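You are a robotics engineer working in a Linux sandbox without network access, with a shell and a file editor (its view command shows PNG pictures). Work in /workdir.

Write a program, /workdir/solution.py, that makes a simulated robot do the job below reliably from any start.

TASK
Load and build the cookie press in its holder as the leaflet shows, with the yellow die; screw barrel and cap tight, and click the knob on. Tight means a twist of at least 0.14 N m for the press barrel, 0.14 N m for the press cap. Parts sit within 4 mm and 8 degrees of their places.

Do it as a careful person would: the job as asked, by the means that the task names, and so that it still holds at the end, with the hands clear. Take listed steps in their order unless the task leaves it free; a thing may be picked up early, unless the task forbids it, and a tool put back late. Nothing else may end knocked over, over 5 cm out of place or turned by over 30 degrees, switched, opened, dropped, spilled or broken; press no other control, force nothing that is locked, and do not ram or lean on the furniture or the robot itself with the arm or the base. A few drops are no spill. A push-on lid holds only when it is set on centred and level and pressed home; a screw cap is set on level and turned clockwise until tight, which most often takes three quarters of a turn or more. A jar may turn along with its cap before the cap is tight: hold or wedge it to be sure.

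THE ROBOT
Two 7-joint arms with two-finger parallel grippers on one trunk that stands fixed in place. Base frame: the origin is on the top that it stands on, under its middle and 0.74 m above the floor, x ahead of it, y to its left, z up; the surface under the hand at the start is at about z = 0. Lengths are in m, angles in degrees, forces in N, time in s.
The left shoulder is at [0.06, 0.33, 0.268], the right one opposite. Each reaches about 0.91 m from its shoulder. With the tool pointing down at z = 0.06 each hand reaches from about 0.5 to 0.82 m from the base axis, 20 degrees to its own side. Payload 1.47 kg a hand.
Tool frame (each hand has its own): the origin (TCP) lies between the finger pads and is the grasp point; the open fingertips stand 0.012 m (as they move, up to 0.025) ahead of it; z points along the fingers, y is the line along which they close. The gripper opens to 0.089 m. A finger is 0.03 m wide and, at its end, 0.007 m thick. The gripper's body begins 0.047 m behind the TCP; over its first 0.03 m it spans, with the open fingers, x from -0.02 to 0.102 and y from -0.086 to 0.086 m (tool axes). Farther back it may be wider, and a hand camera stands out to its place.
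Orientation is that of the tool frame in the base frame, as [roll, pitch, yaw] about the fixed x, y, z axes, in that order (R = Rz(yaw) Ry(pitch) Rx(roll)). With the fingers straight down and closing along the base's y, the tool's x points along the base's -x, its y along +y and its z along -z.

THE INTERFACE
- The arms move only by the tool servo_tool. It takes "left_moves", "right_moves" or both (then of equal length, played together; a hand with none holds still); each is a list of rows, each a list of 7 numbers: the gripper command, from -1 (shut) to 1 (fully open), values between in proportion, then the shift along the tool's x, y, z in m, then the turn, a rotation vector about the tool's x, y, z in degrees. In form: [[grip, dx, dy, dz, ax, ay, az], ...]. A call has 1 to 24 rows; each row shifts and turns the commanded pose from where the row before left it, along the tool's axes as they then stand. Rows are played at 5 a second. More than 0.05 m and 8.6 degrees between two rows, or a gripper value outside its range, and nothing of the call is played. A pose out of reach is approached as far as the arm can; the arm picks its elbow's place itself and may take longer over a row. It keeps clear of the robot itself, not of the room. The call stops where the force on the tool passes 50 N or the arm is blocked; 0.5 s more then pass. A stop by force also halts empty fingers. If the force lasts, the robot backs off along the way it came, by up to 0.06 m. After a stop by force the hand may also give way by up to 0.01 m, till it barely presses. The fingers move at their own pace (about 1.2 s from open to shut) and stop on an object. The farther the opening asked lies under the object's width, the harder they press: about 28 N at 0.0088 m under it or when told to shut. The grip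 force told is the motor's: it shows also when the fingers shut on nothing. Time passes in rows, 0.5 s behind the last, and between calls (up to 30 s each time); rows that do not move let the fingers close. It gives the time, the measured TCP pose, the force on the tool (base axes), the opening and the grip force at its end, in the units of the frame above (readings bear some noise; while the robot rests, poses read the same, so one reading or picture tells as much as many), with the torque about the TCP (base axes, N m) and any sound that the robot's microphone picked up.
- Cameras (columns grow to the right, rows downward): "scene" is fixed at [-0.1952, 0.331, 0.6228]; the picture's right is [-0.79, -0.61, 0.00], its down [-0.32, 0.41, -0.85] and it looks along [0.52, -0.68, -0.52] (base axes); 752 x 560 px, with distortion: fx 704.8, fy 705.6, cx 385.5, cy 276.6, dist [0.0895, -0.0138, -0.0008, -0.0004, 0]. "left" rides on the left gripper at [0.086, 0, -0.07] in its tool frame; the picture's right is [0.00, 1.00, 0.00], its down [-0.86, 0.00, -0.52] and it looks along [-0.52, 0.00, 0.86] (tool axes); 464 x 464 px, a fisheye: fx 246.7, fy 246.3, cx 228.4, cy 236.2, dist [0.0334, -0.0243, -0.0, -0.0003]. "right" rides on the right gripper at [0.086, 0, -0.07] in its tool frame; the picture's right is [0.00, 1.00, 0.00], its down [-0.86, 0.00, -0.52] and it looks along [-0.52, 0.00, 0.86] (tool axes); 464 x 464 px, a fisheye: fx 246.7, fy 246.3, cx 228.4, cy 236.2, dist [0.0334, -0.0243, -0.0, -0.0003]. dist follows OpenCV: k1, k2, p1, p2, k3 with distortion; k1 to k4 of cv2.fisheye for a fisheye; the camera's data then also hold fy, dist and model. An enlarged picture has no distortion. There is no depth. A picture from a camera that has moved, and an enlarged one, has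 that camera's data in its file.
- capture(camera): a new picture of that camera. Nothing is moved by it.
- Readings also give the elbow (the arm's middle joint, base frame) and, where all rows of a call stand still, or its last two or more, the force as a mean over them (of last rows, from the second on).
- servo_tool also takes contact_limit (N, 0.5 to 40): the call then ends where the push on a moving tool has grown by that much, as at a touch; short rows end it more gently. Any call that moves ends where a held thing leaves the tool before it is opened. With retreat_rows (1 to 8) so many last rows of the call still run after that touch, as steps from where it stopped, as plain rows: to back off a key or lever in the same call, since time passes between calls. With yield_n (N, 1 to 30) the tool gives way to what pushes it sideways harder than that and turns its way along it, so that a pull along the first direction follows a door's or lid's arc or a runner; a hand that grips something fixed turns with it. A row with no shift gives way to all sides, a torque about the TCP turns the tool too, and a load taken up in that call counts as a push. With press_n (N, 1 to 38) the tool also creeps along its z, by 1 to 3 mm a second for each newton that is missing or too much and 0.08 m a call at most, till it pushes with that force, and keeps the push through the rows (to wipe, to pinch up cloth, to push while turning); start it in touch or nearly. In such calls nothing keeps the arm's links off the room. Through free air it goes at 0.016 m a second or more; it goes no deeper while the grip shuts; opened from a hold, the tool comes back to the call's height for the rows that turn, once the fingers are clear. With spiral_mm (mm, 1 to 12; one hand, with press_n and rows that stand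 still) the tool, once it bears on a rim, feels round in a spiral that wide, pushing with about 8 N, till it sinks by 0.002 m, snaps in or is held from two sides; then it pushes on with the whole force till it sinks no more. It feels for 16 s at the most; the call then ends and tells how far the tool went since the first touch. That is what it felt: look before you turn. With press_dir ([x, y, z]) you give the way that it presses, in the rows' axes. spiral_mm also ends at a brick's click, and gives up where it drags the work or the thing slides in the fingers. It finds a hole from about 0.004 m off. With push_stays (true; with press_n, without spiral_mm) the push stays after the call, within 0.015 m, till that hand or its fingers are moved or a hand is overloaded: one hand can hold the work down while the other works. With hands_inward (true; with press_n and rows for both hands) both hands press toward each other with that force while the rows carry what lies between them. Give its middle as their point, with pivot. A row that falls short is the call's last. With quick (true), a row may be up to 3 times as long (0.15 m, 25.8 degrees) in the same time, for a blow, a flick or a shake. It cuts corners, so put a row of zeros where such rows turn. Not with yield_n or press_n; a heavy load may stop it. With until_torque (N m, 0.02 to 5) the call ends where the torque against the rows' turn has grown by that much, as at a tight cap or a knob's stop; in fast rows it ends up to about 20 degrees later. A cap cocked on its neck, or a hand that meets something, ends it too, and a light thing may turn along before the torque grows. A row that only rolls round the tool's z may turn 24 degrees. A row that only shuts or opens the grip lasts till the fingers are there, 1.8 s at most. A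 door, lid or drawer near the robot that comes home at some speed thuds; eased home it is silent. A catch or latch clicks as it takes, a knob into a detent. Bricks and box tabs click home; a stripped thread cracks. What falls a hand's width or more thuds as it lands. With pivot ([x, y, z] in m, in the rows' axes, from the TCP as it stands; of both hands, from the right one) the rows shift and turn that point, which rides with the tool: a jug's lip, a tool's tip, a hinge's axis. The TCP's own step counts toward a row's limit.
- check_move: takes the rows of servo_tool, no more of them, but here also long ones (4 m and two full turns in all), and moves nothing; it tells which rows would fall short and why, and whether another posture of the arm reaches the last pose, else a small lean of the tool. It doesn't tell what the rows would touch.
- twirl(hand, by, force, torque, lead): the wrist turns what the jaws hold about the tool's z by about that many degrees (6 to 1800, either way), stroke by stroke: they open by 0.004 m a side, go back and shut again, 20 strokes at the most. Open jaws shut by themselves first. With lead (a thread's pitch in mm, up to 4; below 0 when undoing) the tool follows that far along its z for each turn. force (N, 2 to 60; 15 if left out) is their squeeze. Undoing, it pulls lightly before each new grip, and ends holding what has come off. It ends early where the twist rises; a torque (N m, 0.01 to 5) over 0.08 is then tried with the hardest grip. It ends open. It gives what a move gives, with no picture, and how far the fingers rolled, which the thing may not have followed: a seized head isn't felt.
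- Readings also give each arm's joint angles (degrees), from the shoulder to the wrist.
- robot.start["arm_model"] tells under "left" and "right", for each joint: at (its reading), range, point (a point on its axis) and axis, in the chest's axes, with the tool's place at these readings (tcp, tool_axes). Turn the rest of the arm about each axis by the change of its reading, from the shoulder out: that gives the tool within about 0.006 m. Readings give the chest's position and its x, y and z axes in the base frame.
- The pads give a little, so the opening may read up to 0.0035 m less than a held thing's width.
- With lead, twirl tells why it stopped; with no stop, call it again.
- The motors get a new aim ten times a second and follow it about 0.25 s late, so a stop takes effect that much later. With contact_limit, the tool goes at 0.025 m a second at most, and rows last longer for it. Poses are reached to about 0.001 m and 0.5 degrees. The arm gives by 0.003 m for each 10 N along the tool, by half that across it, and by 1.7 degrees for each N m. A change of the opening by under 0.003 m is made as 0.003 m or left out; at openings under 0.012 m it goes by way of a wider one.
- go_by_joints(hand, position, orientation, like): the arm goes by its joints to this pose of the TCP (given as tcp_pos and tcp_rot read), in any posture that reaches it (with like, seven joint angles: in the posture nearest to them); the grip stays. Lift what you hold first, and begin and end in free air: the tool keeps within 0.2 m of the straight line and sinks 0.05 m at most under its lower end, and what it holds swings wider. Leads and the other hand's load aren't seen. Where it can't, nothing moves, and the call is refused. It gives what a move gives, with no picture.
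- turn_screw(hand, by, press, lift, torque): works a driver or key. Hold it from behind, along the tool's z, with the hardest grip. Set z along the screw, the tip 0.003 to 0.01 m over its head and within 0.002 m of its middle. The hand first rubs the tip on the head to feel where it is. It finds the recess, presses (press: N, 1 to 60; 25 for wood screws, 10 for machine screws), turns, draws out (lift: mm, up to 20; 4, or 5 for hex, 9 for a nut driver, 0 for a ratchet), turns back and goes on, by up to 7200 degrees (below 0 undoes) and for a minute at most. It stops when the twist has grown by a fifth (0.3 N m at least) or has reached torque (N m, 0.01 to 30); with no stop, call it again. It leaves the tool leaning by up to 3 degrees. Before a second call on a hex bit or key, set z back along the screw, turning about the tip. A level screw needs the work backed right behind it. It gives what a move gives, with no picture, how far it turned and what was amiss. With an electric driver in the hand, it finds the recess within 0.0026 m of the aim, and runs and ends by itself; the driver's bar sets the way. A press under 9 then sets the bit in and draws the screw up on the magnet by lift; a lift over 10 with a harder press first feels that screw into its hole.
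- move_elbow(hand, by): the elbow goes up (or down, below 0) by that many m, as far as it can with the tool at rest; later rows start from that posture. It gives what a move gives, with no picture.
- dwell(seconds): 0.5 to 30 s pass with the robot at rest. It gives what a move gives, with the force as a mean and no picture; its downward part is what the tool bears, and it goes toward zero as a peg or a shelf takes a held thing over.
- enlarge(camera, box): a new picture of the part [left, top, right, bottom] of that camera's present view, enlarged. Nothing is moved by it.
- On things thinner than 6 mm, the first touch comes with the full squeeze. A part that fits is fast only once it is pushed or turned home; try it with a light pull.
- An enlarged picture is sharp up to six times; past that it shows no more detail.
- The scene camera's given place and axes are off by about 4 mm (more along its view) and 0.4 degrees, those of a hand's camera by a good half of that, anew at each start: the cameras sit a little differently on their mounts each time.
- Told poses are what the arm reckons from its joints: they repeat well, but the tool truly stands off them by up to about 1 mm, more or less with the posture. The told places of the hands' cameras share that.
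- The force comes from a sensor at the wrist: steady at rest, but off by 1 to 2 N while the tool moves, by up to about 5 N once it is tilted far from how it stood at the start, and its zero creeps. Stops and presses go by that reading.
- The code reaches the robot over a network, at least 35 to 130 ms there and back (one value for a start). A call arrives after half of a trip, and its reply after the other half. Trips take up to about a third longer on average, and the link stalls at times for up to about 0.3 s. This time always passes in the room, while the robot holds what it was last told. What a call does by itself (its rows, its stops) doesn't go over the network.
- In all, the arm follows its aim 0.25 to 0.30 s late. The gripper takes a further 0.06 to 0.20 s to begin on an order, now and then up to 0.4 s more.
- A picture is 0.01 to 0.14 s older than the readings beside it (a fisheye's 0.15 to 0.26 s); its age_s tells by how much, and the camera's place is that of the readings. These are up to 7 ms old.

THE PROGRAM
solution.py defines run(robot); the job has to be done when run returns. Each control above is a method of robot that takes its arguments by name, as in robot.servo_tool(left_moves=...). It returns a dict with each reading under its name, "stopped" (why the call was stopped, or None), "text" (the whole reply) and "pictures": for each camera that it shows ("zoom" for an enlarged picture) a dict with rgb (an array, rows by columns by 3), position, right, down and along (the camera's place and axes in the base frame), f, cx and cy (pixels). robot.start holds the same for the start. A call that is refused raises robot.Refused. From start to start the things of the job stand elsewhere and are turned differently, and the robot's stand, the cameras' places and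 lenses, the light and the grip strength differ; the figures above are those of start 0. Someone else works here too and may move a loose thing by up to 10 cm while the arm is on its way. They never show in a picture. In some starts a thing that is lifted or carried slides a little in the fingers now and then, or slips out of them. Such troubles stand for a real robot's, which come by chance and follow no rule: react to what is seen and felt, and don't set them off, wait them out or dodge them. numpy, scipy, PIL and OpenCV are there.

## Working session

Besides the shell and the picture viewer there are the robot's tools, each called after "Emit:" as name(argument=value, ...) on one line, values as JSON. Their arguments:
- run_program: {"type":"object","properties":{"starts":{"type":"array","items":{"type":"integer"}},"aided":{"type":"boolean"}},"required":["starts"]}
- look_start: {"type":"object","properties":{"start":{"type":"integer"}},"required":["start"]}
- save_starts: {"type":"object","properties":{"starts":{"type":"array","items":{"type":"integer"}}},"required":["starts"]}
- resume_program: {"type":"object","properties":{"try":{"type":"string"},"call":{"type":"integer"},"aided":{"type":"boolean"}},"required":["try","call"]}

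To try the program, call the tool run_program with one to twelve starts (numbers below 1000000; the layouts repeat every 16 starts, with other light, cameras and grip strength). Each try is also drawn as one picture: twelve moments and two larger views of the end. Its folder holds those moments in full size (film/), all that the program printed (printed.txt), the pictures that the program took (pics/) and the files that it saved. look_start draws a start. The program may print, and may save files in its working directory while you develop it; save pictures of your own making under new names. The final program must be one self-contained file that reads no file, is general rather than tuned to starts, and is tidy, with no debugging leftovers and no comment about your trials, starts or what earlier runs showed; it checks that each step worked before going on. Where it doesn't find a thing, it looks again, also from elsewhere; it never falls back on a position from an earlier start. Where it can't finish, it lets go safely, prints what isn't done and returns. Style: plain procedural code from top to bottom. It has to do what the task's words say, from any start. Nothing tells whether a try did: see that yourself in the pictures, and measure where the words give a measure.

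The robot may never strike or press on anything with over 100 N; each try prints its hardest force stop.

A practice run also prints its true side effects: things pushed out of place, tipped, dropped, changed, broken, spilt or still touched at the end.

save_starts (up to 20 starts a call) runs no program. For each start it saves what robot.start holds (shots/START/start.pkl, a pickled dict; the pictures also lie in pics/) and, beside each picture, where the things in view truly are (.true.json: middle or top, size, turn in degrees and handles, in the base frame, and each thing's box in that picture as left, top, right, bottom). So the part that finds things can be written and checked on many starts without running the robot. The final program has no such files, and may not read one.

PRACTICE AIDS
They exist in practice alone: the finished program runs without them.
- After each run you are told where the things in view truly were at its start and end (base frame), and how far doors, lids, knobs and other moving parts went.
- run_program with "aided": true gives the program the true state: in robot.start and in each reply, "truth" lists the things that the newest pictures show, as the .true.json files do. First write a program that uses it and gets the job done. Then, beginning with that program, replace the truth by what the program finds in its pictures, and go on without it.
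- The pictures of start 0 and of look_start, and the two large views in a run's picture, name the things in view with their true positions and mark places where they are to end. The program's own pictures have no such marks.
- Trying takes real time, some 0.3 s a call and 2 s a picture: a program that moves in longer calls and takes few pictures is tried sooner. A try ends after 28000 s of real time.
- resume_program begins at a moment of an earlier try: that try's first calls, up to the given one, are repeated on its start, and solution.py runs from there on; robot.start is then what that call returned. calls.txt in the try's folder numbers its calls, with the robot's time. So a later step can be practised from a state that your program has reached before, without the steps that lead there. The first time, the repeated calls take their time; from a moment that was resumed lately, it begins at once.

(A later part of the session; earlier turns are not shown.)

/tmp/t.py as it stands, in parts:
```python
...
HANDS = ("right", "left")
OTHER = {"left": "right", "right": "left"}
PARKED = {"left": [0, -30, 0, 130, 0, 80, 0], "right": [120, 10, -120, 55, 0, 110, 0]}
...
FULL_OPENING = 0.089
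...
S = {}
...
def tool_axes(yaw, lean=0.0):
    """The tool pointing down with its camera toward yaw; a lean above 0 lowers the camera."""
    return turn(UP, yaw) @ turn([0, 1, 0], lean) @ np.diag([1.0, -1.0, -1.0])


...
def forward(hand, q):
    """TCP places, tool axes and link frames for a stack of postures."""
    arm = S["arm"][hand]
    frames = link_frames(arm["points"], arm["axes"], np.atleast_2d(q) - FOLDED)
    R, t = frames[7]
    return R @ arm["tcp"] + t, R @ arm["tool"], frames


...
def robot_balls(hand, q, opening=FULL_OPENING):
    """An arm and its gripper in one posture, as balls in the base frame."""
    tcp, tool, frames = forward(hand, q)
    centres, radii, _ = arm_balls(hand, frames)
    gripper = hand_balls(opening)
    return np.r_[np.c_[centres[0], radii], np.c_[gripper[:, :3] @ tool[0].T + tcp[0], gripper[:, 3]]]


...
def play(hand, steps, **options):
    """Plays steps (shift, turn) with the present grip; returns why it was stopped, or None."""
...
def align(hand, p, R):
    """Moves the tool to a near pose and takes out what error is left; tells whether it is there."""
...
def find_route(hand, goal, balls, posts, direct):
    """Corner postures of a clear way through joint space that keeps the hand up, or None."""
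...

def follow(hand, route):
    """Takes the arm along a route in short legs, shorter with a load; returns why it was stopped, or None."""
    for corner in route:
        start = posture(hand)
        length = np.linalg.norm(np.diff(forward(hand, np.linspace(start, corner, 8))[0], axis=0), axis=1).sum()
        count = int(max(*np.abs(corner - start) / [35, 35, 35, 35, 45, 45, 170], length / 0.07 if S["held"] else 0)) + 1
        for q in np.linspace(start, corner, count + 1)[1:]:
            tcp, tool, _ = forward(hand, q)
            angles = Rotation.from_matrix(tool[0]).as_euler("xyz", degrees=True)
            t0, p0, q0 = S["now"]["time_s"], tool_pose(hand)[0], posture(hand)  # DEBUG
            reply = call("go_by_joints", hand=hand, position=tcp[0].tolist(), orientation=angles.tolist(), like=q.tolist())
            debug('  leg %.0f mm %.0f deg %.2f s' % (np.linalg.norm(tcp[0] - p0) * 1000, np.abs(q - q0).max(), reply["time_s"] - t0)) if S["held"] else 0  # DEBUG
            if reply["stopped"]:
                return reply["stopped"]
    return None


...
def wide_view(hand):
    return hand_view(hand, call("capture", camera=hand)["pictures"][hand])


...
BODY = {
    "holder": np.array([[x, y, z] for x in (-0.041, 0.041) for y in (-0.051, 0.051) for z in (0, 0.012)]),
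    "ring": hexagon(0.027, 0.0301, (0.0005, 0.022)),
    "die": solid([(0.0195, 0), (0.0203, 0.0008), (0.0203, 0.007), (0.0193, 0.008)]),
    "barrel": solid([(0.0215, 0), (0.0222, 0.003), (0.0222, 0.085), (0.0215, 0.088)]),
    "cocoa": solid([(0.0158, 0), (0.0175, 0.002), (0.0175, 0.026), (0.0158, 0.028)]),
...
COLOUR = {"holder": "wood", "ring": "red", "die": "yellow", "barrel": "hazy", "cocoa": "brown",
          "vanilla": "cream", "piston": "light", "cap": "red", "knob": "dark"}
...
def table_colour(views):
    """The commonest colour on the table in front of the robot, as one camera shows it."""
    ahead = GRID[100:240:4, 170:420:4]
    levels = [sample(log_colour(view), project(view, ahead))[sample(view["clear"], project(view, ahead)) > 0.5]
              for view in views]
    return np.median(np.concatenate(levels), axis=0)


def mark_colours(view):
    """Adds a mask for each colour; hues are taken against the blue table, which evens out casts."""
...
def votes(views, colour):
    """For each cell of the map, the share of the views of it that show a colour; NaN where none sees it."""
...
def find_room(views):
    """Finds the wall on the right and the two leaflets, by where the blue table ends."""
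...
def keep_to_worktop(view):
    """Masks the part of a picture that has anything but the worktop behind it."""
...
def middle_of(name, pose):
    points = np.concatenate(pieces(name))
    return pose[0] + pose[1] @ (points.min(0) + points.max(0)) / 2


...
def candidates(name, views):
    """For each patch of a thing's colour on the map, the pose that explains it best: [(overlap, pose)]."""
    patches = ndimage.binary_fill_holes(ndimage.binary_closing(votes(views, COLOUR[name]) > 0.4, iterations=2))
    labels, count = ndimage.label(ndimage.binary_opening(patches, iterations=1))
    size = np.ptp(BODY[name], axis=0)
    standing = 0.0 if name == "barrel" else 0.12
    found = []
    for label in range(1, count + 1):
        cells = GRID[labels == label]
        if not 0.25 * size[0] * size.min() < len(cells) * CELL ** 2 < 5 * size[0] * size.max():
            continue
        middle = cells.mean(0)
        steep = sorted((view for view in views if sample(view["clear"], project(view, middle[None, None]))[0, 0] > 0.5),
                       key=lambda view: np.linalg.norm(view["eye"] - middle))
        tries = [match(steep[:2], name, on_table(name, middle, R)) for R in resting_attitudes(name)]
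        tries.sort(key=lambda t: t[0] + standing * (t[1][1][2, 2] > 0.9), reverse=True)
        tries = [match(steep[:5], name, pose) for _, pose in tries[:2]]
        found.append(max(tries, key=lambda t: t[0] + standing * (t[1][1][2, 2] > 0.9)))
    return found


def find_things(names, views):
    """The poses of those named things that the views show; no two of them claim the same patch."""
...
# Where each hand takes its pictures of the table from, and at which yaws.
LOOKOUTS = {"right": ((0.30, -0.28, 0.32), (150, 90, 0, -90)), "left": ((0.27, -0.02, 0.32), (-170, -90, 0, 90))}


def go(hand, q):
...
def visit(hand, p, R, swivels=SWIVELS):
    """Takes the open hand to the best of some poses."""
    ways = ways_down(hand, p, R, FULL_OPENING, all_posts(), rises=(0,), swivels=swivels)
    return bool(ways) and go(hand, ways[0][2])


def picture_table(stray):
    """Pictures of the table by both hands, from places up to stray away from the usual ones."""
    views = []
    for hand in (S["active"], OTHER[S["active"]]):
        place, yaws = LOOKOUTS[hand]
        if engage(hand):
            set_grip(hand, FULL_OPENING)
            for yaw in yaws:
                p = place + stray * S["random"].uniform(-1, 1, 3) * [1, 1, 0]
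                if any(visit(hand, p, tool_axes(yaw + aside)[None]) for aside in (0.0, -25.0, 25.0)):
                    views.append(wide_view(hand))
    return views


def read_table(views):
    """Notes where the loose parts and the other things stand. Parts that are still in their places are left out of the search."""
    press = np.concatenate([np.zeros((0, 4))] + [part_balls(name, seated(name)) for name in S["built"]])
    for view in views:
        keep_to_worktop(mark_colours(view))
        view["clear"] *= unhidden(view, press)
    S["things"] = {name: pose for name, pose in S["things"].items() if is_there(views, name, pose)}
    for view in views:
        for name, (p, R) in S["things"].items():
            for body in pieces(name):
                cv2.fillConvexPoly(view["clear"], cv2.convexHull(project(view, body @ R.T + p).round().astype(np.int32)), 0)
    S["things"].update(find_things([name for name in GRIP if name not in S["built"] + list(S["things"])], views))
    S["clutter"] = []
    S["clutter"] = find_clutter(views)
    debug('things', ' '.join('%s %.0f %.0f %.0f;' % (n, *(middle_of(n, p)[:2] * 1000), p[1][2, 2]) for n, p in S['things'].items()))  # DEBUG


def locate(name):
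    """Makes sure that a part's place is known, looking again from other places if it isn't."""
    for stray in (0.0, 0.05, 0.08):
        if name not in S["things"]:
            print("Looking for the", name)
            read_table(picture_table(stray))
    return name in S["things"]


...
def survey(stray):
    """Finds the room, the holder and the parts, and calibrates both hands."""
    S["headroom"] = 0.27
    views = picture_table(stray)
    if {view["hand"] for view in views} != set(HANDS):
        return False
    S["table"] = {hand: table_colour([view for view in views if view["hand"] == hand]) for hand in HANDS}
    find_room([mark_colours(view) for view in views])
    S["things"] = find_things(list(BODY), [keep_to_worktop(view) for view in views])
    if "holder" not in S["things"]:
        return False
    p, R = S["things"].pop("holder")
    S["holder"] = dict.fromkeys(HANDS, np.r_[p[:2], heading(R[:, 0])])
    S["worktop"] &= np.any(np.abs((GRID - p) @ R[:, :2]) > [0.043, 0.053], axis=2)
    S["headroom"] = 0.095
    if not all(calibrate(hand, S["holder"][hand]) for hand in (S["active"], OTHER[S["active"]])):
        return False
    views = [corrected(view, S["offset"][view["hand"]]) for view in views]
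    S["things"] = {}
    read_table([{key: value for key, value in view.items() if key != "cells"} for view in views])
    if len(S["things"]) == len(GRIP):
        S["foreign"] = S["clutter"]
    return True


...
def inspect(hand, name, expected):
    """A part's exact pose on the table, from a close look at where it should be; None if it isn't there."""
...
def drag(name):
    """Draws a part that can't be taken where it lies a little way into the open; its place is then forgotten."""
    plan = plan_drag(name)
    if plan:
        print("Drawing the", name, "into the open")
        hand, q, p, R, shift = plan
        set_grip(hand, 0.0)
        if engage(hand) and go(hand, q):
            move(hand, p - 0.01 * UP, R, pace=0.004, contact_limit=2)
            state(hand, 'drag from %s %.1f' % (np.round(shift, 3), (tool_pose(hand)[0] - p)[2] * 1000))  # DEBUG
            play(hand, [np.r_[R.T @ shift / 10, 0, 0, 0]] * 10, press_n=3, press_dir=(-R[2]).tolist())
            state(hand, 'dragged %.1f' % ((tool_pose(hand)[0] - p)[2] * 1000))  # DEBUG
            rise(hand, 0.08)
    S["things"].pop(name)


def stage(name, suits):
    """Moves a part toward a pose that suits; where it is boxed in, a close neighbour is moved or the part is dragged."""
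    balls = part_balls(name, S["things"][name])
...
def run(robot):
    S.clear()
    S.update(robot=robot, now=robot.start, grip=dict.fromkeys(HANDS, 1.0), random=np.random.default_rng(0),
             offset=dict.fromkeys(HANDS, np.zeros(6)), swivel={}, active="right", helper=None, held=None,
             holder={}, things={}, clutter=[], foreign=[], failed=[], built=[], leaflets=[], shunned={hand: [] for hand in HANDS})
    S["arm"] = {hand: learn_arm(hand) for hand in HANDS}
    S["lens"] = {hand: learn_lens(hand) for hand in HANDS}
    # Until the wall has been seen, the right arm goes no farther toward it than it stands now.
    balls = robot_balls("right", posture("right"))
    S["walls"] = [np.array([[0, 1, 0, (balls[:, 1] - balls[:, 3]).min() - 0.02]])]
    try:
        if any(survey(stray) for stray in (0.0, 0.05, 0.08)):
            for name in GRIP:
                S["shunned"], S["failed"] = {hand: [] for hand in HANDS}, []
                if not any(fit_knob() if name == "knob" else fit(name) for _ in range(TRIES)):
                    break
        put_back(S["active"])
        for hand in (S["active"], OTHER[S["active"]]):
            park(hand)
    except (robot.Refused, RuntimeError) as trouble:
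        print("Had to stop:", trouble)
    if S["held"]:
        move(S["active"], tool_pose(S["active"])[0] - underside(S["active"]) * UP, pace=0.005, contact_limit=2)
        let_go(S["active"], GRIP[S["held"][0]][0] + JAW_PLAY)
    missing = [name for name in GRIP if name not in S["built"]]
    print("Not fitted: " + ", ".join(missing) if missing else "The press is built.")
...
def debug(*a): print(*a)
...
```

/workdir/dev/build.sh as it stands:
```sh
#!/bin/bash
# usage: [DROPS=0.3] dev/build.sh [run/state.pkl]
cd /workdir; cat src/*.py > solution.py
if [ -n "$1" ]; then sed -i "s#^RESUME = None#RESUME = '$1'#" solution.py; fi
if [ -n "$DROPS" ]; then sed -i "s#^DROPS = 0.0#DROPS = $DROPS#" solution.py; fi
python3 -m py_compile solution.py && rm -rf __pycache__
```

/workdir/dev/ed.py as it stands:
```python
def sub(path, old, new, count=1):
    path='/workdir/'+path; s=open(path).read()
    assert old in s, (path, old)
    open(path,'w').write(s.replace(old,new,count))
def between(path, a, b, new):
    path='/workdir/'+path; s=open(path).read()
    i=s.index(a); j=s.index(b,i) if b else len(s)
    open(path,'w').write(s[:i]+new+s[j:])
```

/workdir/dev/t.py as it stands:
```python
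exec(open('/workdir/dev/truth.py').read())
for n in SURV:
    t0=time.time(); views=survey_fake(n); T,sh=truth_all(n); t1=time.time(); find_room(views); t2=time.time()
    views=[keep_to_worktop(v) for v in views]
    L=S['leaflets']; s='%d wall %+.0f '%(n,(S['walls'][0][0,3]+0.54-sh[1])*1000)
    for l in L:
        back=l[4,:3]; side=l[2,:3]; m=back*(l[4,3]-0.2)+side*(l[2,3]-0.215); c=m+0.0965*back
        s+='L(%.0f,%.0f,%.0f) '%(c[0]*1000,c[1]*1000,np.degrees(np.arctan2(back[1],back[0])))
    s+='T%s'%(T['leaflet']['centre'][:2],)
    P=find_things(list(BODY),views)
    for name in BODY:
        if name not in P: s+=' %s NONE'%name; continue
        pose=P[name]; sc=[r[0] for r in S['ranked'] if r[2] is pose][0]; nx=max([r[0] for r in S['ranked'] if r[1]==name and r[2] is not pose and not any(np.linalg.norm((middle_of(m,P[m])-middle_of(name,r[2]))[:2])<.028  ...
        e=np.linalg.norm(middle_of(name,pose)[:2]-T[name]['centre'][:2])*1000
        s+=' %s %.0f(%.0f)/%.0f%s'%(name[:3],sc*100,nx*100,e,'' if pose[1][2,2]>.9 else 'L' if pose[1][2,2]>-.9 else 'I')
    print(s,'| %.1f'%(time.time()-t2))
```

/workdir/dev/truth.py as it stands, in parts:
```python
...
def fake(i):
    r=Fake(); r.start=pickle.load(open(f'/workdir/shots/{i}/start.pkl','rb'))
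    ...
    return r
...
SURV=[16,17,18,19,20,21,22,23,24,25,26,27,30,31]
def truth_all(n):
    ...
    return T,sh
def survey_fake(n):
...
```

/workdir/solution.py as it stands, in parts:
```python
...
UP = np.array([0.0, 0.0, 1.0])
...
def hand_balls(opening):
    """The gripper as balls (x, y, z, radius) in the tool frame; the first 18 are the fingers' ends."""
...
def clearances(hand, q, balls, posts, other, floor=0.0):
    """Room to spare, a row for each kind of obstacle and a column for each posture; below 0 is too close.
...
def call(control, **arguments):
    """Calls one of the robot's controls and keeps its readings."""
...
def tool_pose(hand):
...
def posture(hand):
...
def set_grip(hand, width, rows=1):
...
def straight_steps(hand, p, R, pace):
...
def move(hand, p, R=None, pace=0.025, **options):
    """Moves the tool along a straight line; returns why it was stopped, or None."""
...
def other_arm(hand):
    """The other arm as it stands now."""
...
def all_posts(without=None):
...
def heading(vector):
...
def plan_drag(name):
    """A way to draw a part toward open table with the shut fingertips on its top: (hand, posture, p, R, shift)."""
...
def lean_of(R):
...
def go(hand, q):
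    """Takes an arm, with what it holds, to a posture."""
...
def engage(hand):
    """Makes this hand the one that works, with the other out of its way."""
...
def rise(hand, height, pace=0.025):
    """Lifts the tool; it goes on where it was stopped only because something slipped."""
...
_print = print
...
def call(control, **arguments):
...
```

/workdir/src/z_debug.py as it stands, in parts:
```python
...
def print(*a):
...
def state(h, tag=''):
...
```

View /workdir/v/a.png

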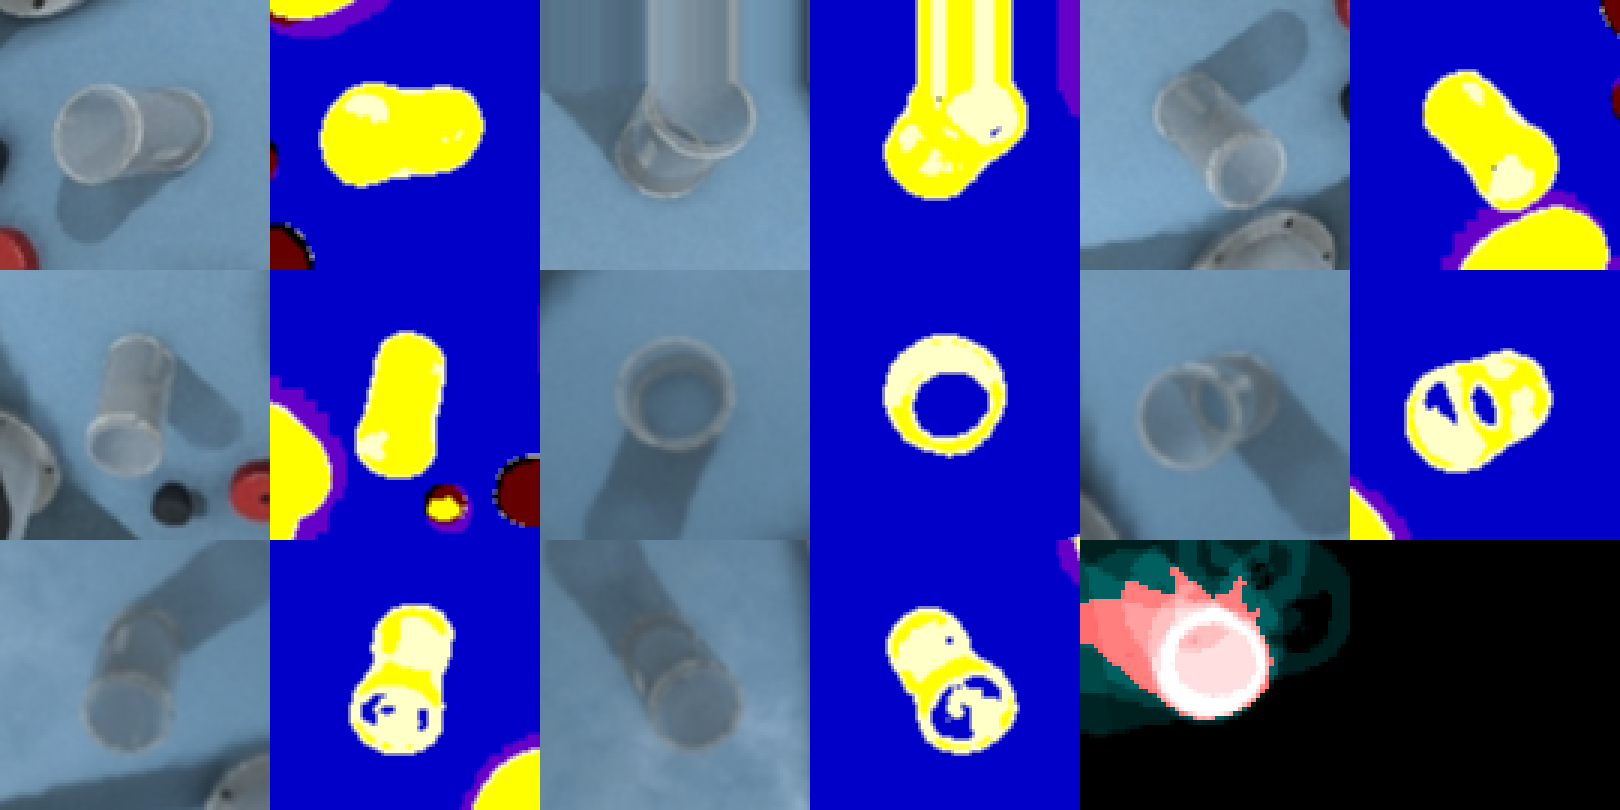

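```bash
cd /workdir; cat > /tmp/e.py <<'EOF'
exec(open('/workdir/dev/ed.py').read())
sub('src/f_find.py', '''    patches = ndimage.binary_fill_holes(ndimage.binary_closing(votes(views, COLOUR[name]) > 0.4, iterations=2))
''', '''    share = np.nan_to_num(votes(views, COLOUR[name]))
    patches = ndimage.binary_fill_holes(ndimage.binary_closing(share > 0.4, iterations=2))
''')
sub('src/f_find.py', '''        middle = cells.mean(0)
''', '''        middle = np.average(cells, axis=0, weights=share[labels == label] ** 3 + 0.01)
''')
EOF
python3 /tmp/e.py; cat > dev/t16.py <<'EOF'
exec(open('/workdir/dev/truth.py').read())
for n in SURV:
    views=survey_fake(n); S.update(foreign=[],shunned={h:[] for h in HANDS}); find_room(views); views=[keep_to_worktop(v) for v in views]
    P=find_things(list(BODY),views); T,sh=truth_all(n); s='%d wall %.3f: '%(n,S['walls'][0][0,3])
    for name in BODY:
        if name not in P: s+=' %s MISSING'%name; continue
        sc=[r[0] for r in S['ranked'] if r[1]==name]
        e=np.linalg.norm(middle_of(name,P[name])[:2]-T[name]['centre'][:2])*1000 if name in T else -1
        s+=' %s %.0f/%.0f e%.0f u%.0f'%(name[:3],sc[0]*100,100*(sc[1] if len(sc)>1 else 0),e,P[name][1][2,2])
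    print(s, 'front', [round(-w[0,3],3) for w in S['walls'][1:]],flush=True)
EOF
cat src/[a-i]_*.py dev/t16.py > /tmp/t.py; python3 /tmp/t.py & cat src/[a-i]_*.py dev/t8.py > /tmp/t8.py; python3 /tmp/t8.py barrel '0[123][0-9]_*'; wait
```

```text
16 wall -0.532:  hol 93/50 e0 u1 rin 76/67 e1 u1 die 90/50 e0 u1 bar 88/30 e1 u0 coc 78/0 e0 u1 van 88/0 e1 u1 pis 82/51 e1 u1 cap 91/64 e1 u1 kno 66/33 e8 u1 front [np.float64(0.717), np.float64(0.716)]
17 wall -0.528:  hol 92/51 e1 u1 rin 80/55 e0 u1 die 89/50 e2 u1 bar 90/18 e1 u0 coc 77/59 e3 u1 van 88/0 e2 u1 pis 81/50 e3 u1 cap 92/64 e2 u1 kno 75/32 e2 u1 front [np.float64(0.711), np.float64(0.716)]
18 wall -0.626:  hol 86/77 e2 u1 rin 67/65 e3 u1 die 76/61 e1 u1 bar 83/42 e1 u0 coc 73/0 e2 u1 van 75/0 e3 u1 pis 74/65 e2 u1 cap 81/69 e6 u1 kno 63/23 e2 u1 front [np.float64(0.705), np.float64(0.71)]
19 wall -0.630:  hol 92/58 e1 u1 rin 76/53 e1 u1 die 91/65 e2 u1 bar 94/45 e1 u0 coc 75/0 e2 u1 van 86/0 e2 u1 pis 84/69 e1 u1 cap 93/72 e2 u1 kno 71/26 e8 u1 front [np.float64(0.71), np.float64(0.712)]
20 wall -0.532:  hol 92/50 e2 u1 rin 79/76 e1 u1 die 88/49 e2 u1 bar 88/31 e3 u0 coc 80/52 e3 u1 van 87/0 e2 u1 pis 80/50 e2 u1 cap 89/64 e0 u1 kno 74/33 e2 u1 front [np.float64(0.69), np.float64(0.716)]
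21 wall -0.534:  hol 89/50 e3 u1 rin 71/65 e3 u1 die 79/48 e3 u1 bar 82/42 e3 u0 coc 74/0 e2 u1 van 79/0 e3 u1 pis 73/52 e0 u1 cap 83/63 e1 u1 kno 67/29 e3 u1 front [np.float64(0.693), np.float64(0.714)]
22 wall -0.484:  hol 94/52 e1 u1 rin 80/66 e2 u1 die 91/50 e1 u1 bar 90/49 e1 u0 coc 77/0 e1 u1 van 87/0 e1 u1 pis 82/52 e1 u1 cap 91/69 e2 u1 kno 80/51 e2 u1 front [np.float64(0.664), np.float64(0.666)]
23 wall -0.536:  hol 92/50 e1 u1 rin 69/63 e3 u1 die 70/45 e2 u1 bar 82/31 e3 u0 coc 79/53 e2 u1 van 87/0 e2 u1 pis 81/51 e2 u1 cap 87/60 e2 u1 kno 73/27 e4 u1 front [np.float64(0.712), np.float64(0.718)]
24 wall -0.534:  hol 86/50 e2 u1 rin 66/61 e3 u1 die 76/59 e3 u1 bar 84/30 e1 u0 coc 70/0 e3 u1 van 80/0 e1 u1 pis 74/50 e4 u1 cap 84/57 e2 u1 kno 60/20 e2 u1 front [np.float64(0.618), np.float64(0.614)]
25 wall -0.532:  hol 92/50 e1 u1 rin 73/53 e3 u1 die 86/46 e2 u1 bar 89/30 e3 u1 coc 78/54 e2 u1 van 86/0 e1 u1 pis 80/41 e1 u1 cap 92/65 e1 u1 kno 72/37 e3 u1 front [np.float64(0.696), np.float64(0.719)]
26 wall -0.486:  hol 90/51 e2 u1 rin 74/66 e2 u1 die 80/46 e1 u1 bar 86/30 e1 u0 coc 62/0 e0 u1 van 81/0 e2 u1 pis 80/52 e2 u1 cap 85/60 e3 u1 kno 71/29 e3 u1 front [np.float64(0.62), np.float64(0.613)]
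27 wall -0.534:  hol 89/73 e2 u1 rin 77/72 e3 u1 die 87/55 e1 u1 bar 86/28 e1 u0 coc 77/0 e2 u1 van 78/0 e0 u1 pis 75/52 e1 u1 cap 84/65 e3 u1 kno 72/26 e4 u1 front [np.float64(0.67), np.float64(0.664)]
30 wall -0.486:  hol 94/51 e2 u1 rin 77/56 e3 u1 die 90/51 e1 u1 bar 91/16 e2 u0 coc 81/58 e2 u1 van 88/0 e3 u1 pis 81/51 e2 u1 cap 91/62 e3 u1 kno 67/26 e3 u1 front [np.float64(0.666), np.float64(0.666)]
31 wall -0.534:  hol 92/88 e2 u1 rin 76/54 e3 u1 die 86/45 e2 u1 bar 91/31 e2 u0 coc 79/55 e2 u1 van 87/0 e2 u1 pis 80/56 e2 u1 cap 91/66 e1 u1 kno 64/28 e6 u1 front [np.float64(0.676), np.float64(0.714)]
   019_start9/d102_inspect_barrel.pkl true 0 expected 0 got 1 sup 0.53 err 0.1
   021_start0/d171_inspect_barrel.pkl true 90 expected 0 got 0 sup 0.62 err 2.5
   021_start3/d215_inspect_barrel.pkl true 180 expected 0 got 1 sup 0.60 err 2.9
   021_start3/d218_inspect_barrel.pkl true 180 expected 0 got 1 sup 0.54 err 2.7
   021_start6/d234_inspect_barrel.pkl true 180 expected 0 got 1 sup 0.79 err 2.6
   027_start7/d168_inspect_barrel.pkl true 90 expected 0 got 0 sup 0.68 err 2.3
   027_start7/d250_inspect_barrel.pkl true 90 expected 0 got 0 sup 0.67 err 2.6
   033_start7/d205_inspect_barrel.pkl true 90 expected 0 got 0 sup 0.68 err 2.4
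barrel 0 140 support mean/min 71.0 58.0 err mean/max 1.0 2.6
barrel 1 76 support mean/min 72.0 53.0 err mean/max 0.9 2.9
```

```bash
cd /workdir; cat > dev/x2.py <<'EOF'

def fit_knob():
    hand = "right"
    engage(hand)
    S["things"]["knob"] = (np.array([0.119, -0.423, 0]), np.eye(3))
    plan = plan_drag("knob")
    _print(np.round(plan[1]), plan[2], lean_of(plan[3]), heading(plan[3][:, 0]))
    set_grip(hand, 0.0)
    go(hand, plan[1])
    _print(posture(hand))
    p0, R0 = tool_pose(hand)
    r = call("check_move", right_moves=[[-1] + list(map(float, s)) for s in straight_steps(hand, plan[2] + 0.003 * UP, plan[3], 0.01)])
    _print({k: v for k, v in r.items() if k in ("text",)})
    r = move(hand, plan[2] + 0.003 * UP, plan[3], pace=0.004, contact_limit=2)
    _print(S["now"]["text"][:600])
    _print(posture(hand), np.round(1000 * clearances(hand, posture(hand)[None], hand_balls(0.0), all_posts("knob"), other_arm(hand))[:, 0]))
    rise(hand, 0.08)
    S["built"].append("knob")
    return True
EOF
dev/build.sh 033_start15/s452_knob.pkl; cat dev/x2.py >> solution.py
```

```text
(no output)
```

Emit:
resume_program(try="033_start15", call=452)

```text
start 15: the program ran to its end; ended at 661 s after 12 calls; force stops 0; side effects: none; picture: runs/035_start15/film.png
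truly, at the start (base frame, m): press ring middle [0.182, -0.285, 0.011], turned 58.0 degrees; press die middle [0.389, -0.084, 0.004], turned -33.0 degrees; cocoa dough middle [0.288, -0.298, 0.014], turned -39.0 degrees; vanilla dough middle [0.215, -0.364, 0.014], turned -155.0 degrees; press piston middle [0.298, -0.409, 0.035], turned -51.0 degrees; press barrel middle [0.471, 0.009, 0.022], turned 93.0 degrees; press cap middle [0.195, -0.079, 0.008], turned -157.0 degrees; press die middle [0.343, 0.01, 0.004], turned -90.0 degrees; leaflet middle [0.583, -0.268, 0.133], turned -92.0 degrees; round mould cup middle [0.408, 0.145, 0.015], turned -90.0 degrees; hexagon mould cup middle [0.328, 0.145, 0.015], turned -106.0 degrees; press die middle [0.258, 0.01, 0.004], turned -90.0 degrees; mould button middle [0.438, 0.23, 0.008], turned -90.0 degrees; square mould cup middle [0.248, 0.153, 0.015], turned -98.0 degrees; mould button middle [0.243, 0.212, 0.008], turned -90.0 degrees; leaflet middle [0.622, 0.34, 0.133], turned -90.0 degrees
truly, at the end (base frame, m): press ring middle [0.328, -0.19, 0.023], turned 147.0 degrees; press die middle [0.328, -0.189, 0.02], turned -4.0 degrees; cocoa dough middle [0.328, -0.191, 0.038], turned 81.0 degrees; vanilla dough middle [0.328, -0.191, 0.066], turned 178.0 degrees; press piston middle [0.329, -0.19, 0.115], turned -6.0 degrees; press barrel middle [0.328, -0.19, 0.068], turned -62.0 degrees; press cap middle [0.328, -0.19, 0.11], turned 158.0 degrees; press knob middle [0.118, -0.424, 0.012], turned 62.0 degrees; leaflet middle [0.622, 0.34, 0.133], turned -90.0 degrees; mould button middle [0.438, 0.23, 0.008], turned -90.0 degrees; mould spring middle [0.243, 0.33, 0.01], turned -90.0 degrees; mould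 button middle [0.243, 0.27, 0.008], turned -90.0 degrees; round mould cup middle [0.408, 0.145, 0.015], turned -90.0 degrees; hexagon mould cup middle [0.328, 0.145, 0.015], turned -106.0 degrees; mould button middle [0.243, 0.212, 0.008], turned -90.0 degrees; square stamp middle [0.408, 0.527, 0.032], turned -81.0 degrees
[-24. -35.   1. 167. -14.  86. 163.] [ 0.1231 -0.423   0.0522] -40.0 179.99999999999994
[-25.  -35.4   1.9 167.  -13.8  86.  161.9]
{'text': 'every row is in reach'}
time_s: 650.5
left_tcp_pos: [0.3857, 0.33, 0.3183]
left_tcp_rot: [-179.9, -0.1, 0.0]
left_wrist_force: [0.6, 0.2, 0.2]
left_torque: [-0.05, 0.06, 0.0]
left_width: 0.0889
left_finger_force: 0.0
left_joint angles: [0.1, -30.1, 0.0, 130.0, -0.1, 79.9, 0.1]
left_elbow: [-0.0419, 0.33, 0.548]
right_tcp_pos: [0.123, -0.4225, 0.0544]
right_tcp_rot: [179.9, -40.1, -179.9]
right_wrist_force: [0.4, 0.0, 0.0]
right_torque: [0.01, 0.07, -0.01]
right_width: 0.0
right_finger_force: 23.0
right_joint angles: [-26.9, -18.0, 2.2, 171.5, -16.8, 64.8, 167.4]
right_elbow: [0.025, -0.31, 0.563]
right joints allow a
[-26.9 -18.    2.2 171.5 -16.8  64.8 167.4] [ 15.  51. 184. 177. 119.  22.  30. 168. 388.  44.]
The press is built.
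```

```bash
cd /workdir; cat > dev/x2.py <<'EOF'

def fit_knob():
    hand = "right"
    engage(hand)
    plan = plan_drag("knob")
    _print(np.round(plan[1]), plan[2], lean_of(plan[3]), heading(plan[3][:, 0]))
    set_grip(hand, 0.0)
    go(hand, plan[1])
    _print(posture(hand))
    r = call("check_move", right_moves=[[-1] + list(map(float, s)) for s in straight_steps(hand, plan[2] - 0.01 * UP, plan[3], 0.01)])
    _print({k: v for k, v in r.items() if k in ("text",)})
    r = move(hand, plan[2] - 0.01 * UP, plan[3], pace=0.004, contact_limit=2)
    _print(r, S["now"]["text"][330:1600])
    _print(posture(hand), np.round(1000 * clearances(hand, posture(hand)[None], hand_balls(0.0), all_posts("knob"), other_arm(hand))[:, 0]))
    _print(S["robot"].start["arm_model"]["right"]["range"])
    rise(hand, 0.08)
    S["built"].append("knob")
    return True
EOF
dev/build.sh 033_start15/s452_knob.pkl; cat dev/x2.py >> solution.py; sed -i 's/^    _print(S\["robot"\].start\["arm_model"\].*/    _print(S["arm"]["right"]["low"], S["arm"]["right"]["high"])/' solution.py
```

```text
(no output)
```

Emit:
resume_program(try="033_start15", call=452)

```text
start 15: the program ran to its end; ended at 660 s after 11 calls; force stops 0; side effects: none; picture: runs/036_start15/film.png
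truly, at the start (base frame, m): press ring middle [0.182, -0.285, 0.011], turned 58.0 degrees; press die middle [0.389, -0.084, 0.004], turned -33.0 degrees; cocoa dough middle [0.288, -0.298, 0.014], turned -39.0 degrees; vanilla dough middle [0.215, -0.364, 0.014], turned -155.0 degrees; press piston middle [0.298, -0.409, 0.035], turned -51.0 degrees; press barrel middle [0.471, 0.009, 0.022], turned 93.0 degrees; press cap middle [0.195, -0.079, 0.008], turned -157.0 degrees; press die middle [0.343, 0.01, 0.004], turned -90.0 degrees; leaflet middle [0.583, -0.268, 0.133], turned -92.0 degrees; round mould cup middle [0.408, 0.145, 0.015], turned -90.0 degrees; hexagon mould cup middle [0.328, 0.145, 0.015], turned -106.0 degrees; press die middle [0.258, 0.01, 0.004], turned -90.0 degrees; mould button middle [0.438, 0.23, 0.008], turned -90.0 degrees; square mould cup middle [0.248, 0.153, 0.015], turned -98.0 degrees; mould button middle [0.243, 0.212, 0.008], turned -90.0 degrees; leaflet middle [0.622, 0.34, 0.133], turned -90.0 degrees
truly, at the end (base frame, m): press ring middle [0.328, -0.19, 0.023], turned 147.0 degrees; press die middle [0.328, -0.189, 0.02], turned -4.0 degrees; cocoa dough middle [0.328, -0.191, 0.038], turned 81.0 degrees; vanilla dough middle [0.328, -0.191, 0.066], turned 178.0 degrees; press piston middle [0.329, -0.19, 0.115], turned -6.0 degrees; press barrel middle [0.328, -0.19, 0.068], turned -62.0 degrees; press cap middle [0.328, -0.19, 0.11], turned 158.0 degrees; press knob middle [0.118, -0.424, 0.012], turned 62.0 degrees; leaflet middle [0.622, 0.34, 0.133], turned -90.0 degrees; mould button middle [0.438, 0.23, 0.008], turned -90.0 degrees; mould spring middle [0.243, 0.33, 0.01], turned -90.0 degrees; mould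 button middle [0.243, 0.27, 0.008], turned -90.0 degrees; round mould cup middle [0.408, 0.145, 0.015], turned -90.0 degrees; hexagon mould cup middle [0.328, 0.145, 0.015], turned -106.0 degrees; mould button middle [0.243, 0.212, 0.008], turned -90.0 degrees; square stamp middle [0.408, 0.527, 0.032], turned -81.0 degrees
[-23. -34.   1. 166. -14.  86. 164.] [ 0.1283 -0.4198  0.0522] -40.0 179.99999999999994
[-22.5 -34.6   0.6 166.4 -13.8  86.  163.4]
{'text': 'every row is in reach'}
stopped in row 22 (right hand): the force on the tool changed by as much as was asked; the commanded pose now lies on the row's line, as far along as the tool got ight_tcp_rot: [179.9, -39.9, -179.9]
right_wrist_force: [0.3, 0.0, 1.1]
right_torque: [0.03, 0.03, -0.03]
right_width: 0.0
right_finger_force: 21.7
right_joint angles: [-24.4, -16.7, 0.6, 170.8, -16.6, 64.2, 168.5]
right_elbow: [0.0302, -0.3161, 0.5641]
right joints allow a turn about the tool's z of: [10.0, -290.0]
chest position: [0.0001, 0.0001, 0.268]
chest axes: [[1.0, 0.0, 0.0], [0.0, 1.0, 0.0], [0.0, 0.0, 1.0]]
stopped in row 22 (right hand): the force on the tool changed by as much as was asked; the commanded pose now lies on the row's line, as far along as the tool got
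[-24.4 -16.7   0.6 170.8 -16.6  64.2 168.5] [ 15.  53. 179. 172. 117.  22.  30. 168. 393.  42.]
[-167. -108. -167.   39. -167.   10. -170.] [167. 110. 167. 178. 167. 170. 170.]
The press is built.
```

```bash
cd /workdir; cat > /tmp/e.py <<'EOF'
exec(open('/workdir/dev/ed.py').read())
s=open('src/c_move.py').read()
i=s.index('def follow(hand, route):')
s=s[:i]+'''def take_legs(hand, goal, count, halting=False):
    """Takes the arm straight through joint space in so many legs; tells whether it got there.

    Close to itself the robot won't go by its joints; such a leg is taken in parts, at need by the tool.
    """
    for q in np.linspace(posture(hand), goal, count + 1)[1:]:
        tcp, tool, _ = forward(hand, q)
        angles = Rotation.from_matrix(tool[0]).as_euler("xyz", degrees=True)
        try:
            there = not call("go_by_joints", hand=hand, position=tcp[0].tolist(), orientation=angles.tolist(), like=q.tolist())["stopped"]
        except S["robot"].Refused:
            debug('REFUSED', hand, np.round(posture(hand)), np.round(q))  # DEBUG
            there = align(hand, tcp[0], tool[0]) if halting else take_legs(hand, q, 4, halting=True)
        if not there:
            return False
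    return True


def follow(hand, route):
    """Takes the arm along a route in short legs, shorter with a load; tells whether it got to the end."""
    for corner in route:
        start = posture(hand)
        length = np.linalg.norm(np.diff(forward(hand, np.linspace(start, corner, 8))[0], axis=0), axis=1).sum()
        count = int(max(*np.abs(corner - start) / [35, 35, 35, 35, 45, 45, 170], length / 0.07 if S["held"] else 0)) + 1
        if not take_legs(hand, corner, count):
            return False
    return True


def travel(hand, goal, balls, posts):
    """Takes the arm to a posture through free air; tells whether it got there. If there is no way, plans shun that posture."""
    for direct in (True, False, False):
        route = find_route(hand, np.asarray(goal, float), balls, posts, direct)
        if route and follow(hand, route):
            return True
        if route and S["now"]["stopped"]:
            return False
    debug('NO WAY', hand, np.round(posture(hand)), np.round(goal))  # DEBUG
    S["shunned"][hand].append(goal)
    return False
'''
open('src/c_move.py','w').write(s)

between('src/h_hold.py','def picture_table(stray):','def read_table(views):','''def look_round(hand, stray):
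    """Pictures of the table by one hand, from places up to stray away from the usual one."""
    place, yaws = LOOKOUTS[hand]
    views = []
    if engage(hand):
        set_grip(hand, FULL_OPENING)
        for yaw in yaws:
            p = place + stray * S["random"].uniform(-1, 1, 3) * [1, 1, 0]
            if any(visit(hand, p, tool_axes(yaw + aside)[None]) for aside in (0.0, -25.0, 25.0)):
                views.append(wide_view(hand))
    return views


''')
sub('src/h_hold.py','''        if name not in S["things"]:
            print("Looking for the", name)
            read_table(picture_table(stray))
''','''        if name not in S["things"] and S["looks"] < MOST_LOOKS:
            print("Looking for the", name)
            S["looks"] += 1
            read_table([view for hand in (S["active"], OTHER[S["active"]]) for view in look_round(hand, stray)])
''')
sub('src/h_hold.py','''(-170, -90, 0, 90))}
''','''(-170, -90, 0, 90))}
MOST_LOOKS = 16
''')
sub('src/h_hold.py','''    views = picture_table(stray)
    if {view["hand"] for view in views} != set(HANDS):
        return False
    S["table"] = {hand: table_colour([view for view in views if view["hand"] == hand]) for hand in HANDS}
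    find_room([mark_colours(view) for view in views])
''','''    views = []
    for hand in HANDS:
        seen = look_round(hand, stray)
        if not seen:
            return False
        S["table"][hand] = table_colour(seen)
        views += [mark_colours(view) for view in seen]
        find_room(views)
''')
sub('src/h_hold.py','''        hand, q, p, R, shift = plan
        set_grip(hand, 0.0)
        if engage(hand) and go(hand, q):
            move(hand, p - 0.01 * UP, R, pace=0.004, contact_limit=2)
            state(hand, 'drag from %s %.1f' % (np.round(shift, 3), (tool_pose(hand)[0] - p)[2] * 1000))  # DEBUG
            play(hand, [np.r_[R.T @ shift / 10, 0, 0, 0]] * 10, press_n=3, press_dir=(-R[2]).tolist())
            state(hand, 'dragged %.1f' % ((tool_pose(hand)[0] - p)[2] * 1000))  # DEBUG
            rise(hand, 0.08)
    S["things"].pop(name)
''','''        hand, q, p, R, shift = plan
        S["shunned"][hand].append(q)
        set_grip(hand, 0.0)
        if engage(hand) and go(hand, q):
            pose = inspect(hand, name, S["things"][name]) or S["things"][name]
            p = p + np.clip(middle_of(name, pose) - middle_of(name, S["things"][name]), -0.008, 0.008)
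            if move(hand, p - 0.01 * UP, R, pace=0.004, contact_limit=2):
                state(hand, 'drag from %s %.1f' % (np.round(shift, 3), (tool_pose(hand)[0] - p)[2] * 1000))  # DEBUG
                play(hand, [np.r_[R.T @ shift / 10, 0, 0, 0]] * 10, press_n=3, press_dir=(-R[2]).tolist())
            state(hand, 'dragged %.1f' % ((tool_pose(hand)[0] - p)[2] * 1000))  # DEBUG
            rise(hand, 0.08)
    S["things"].pop(name)
''')
sub('src/i_build.py','''holder={}, things={}, clutter=[], foreign=[], failed=[], built=[], leaflets=[], shunned''','''table={}, holder={}, things={}, clutter=[], foreign=[], built=[], leaflets=[], shunned''')
sub('src/i_build.py','''    # Until the wall has been seen, the right arm goes no farther toward it than it stands now.
    balls = robot_balls("right", posture("right"))
    S["walls"] = [np.array([[0, 1, 0, (balls[:, 1] - balls[:, 3]).min() - 0.02]])]
''','''    # Until the walls have been seen, the arms go hardly farther ahead or to the right than they stand now.
    balls = np.concatenate([robot_balls(hand, posture(hand)) for hand in HANDS])
    S["walls"] = [np.array([[0, 1, 0, (balls[:, 1] - balls[:, 3]).min() - 0.02]]),
                  np.array([[-1, 0, 0, -max((balls[:, 0] + balls[:, 3]).max(), 0.5) - 0.02]])]
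''')
sub('src/i_build.py','''S["shunned"], S["failed"] = {hand: [] for hand in HANDS}, []''','''S.update(shunned={hand: [] for hand in HANDS}, failed=[], looks=0)''')
EOF
python3 /tmp/e.py; cat > dev/t17.py <<'EOF'
exec(open('/workdir/dev/truth.py').read())
for n in SURV:
    views=survey_fake(n); out=[]
    for vs in (views[:4],views):
        find_room(vs); out.append('wall %.3f front %s leaf %s'%(S['walls'][0][0,3],[round(float(-w[0,3]),3) for w in S['walls'][1:]],[np.round(L[2,3]-0.215,3) for L in S['leaflets']]))
    r=fake(n%16); balls = np.concatenate([robot_balls(hand, posture(hand)) for hand in HANDS])
    print(n,*out,'start %.3f %.3f'%((balls[:, 1] - balls[:, 3]).min(),(balls[:, 0] + balls[:, 3]).max()),sep=' | ',flush=True)
b=robot_balls('right',PARKED['right']); print((b[:,1]-b[:,3]).min(),(b[:,0]+b[:,3]).max())
EOF
cat src/[a-i]_*.py dev/t17.py > /tmp/t.py; python3 /tmp/t.py | sed 's/np.float64//g'
```

```text
16 | wall -0.534 front [0.718, 0.718] leaf [(-0.186), (0.345)] | wall -0.532 front [0.717, 0.716] leaf [(-0.197), (0.334)] | start -0.521 0.445
17 | wall -0.530 front [0.714, 0.718] leaf [(-0.186), (0.341)] | wall -0.528 front [0.711, 0.716] leaf [(-0.199), (0.33)] | start -0.470 0.441
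18 | wall -0.630 front [0.706, 0.711] leaf [(-0.294), (0.249)] | wall -0.626 front [0.705, 0.71] leaf [(-0.307), (0.238)] | start -0.552 0.496
19 | wall -0.628 front [0.712, 0.71] leaf [(-0.288), (0.238)] | wall -0.630 front [0.71, 0.712] leaf [(-0.288), (0.238)] | start -0.530 0.512
20 | wall -0.532 front [0.691, 0.716] leaf [(-0.254), (0.341)] | wall -0.532 front [0.69, 0.716] leaf [(-0.265), (0.332)] | start -0.452 0.444
21 | wall -0.536 front [0.695, 0.714] leaf [(-0.203), (0.337)] | wall -0.534 front [0.693, 0.714] leaf [(-0.205), (0.326)] | start -0.474 0.515
22 | wall -0.482 front [0.664, 0.666] leaf [(-0.14), (0.372)] | wall -0.484 front [0.664, 0.666] leaf [(-0.14), (0.38)] | start -0.475 0.506
23 | wall -0.536 front [0.714, 0.718] leaf [(-0.175), (0.343)] | wall -0.536 front [0.712, 0.718] leaf [(-0.175), (0.338)] | start -0.479 0.567
24 | wall -0.536 front [0.618, 0.61] leaf [(-0.182), (0.338)] | wall -0.534 front [0.618, 0.614] leaf [(-0.184), (0.323)] | start -0.485 0.513
25 | wall -0.534 front [0.698, 0.718] leaf [(-0.093), (0.345)] | wall -0.532 front [0.696, 0.719] leaf [(-0.089), (0.354)] | start -0.529 0.516
26 | wall -0.486 front [0.62, 0.622] leaf [(-0.162), (0.382)] | wall -0.486 front [0.62, 0.613] leaf [(-0.164), (0.369)] | start -0.473 0.520
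27 | wall -0.538 front [0.672, 0.674] leaf [(-0.162), (0.334)] | wall -0.534 front [0.67, 0.664] leaf [(-0.16), (0.334)] | start -0.473 0.446
30 | wall -0.486 front [0.666, 0.664] leaf [(-0.14), (0.382)] | wall -0.486 front [0.666, 0.666] leaf [(-0.14), (0.382)] | start -0.429 0.521
31 | wall -0.534 front [0.674, 0.712] leaf [(-0.245), (0.334)] | wall -0.534 front [0.676, 0.714] leaf [(-0.259), (0.334)] | start -0.547 0.520
-0.4195503679768771 0.5331396566213108
```

```bash
cd /workdir; cat > /tmp/e.py <<'EOF'
exec(open('/workdir/dev/ed.py').read())
between('src/i_build.py','''    # Until the walls have been seen''','''    try:
        if any(survey''','''    # Until the walls have been seen, they are taken to be close; no route goes nearer to them than its start.
    balls = robot_balls("right", posture("right"))
    S["walls"] = [np.array([[0, 1, 0, max((balls[:, 1] - balls[:, 3]).min() - 0.02, -0.47)]]), np.array([[-1, 0, 0, -0.52]])]
''')
EOF
python3 /tmp/e.py; dev/build.sh
```

```text
(no output)
```

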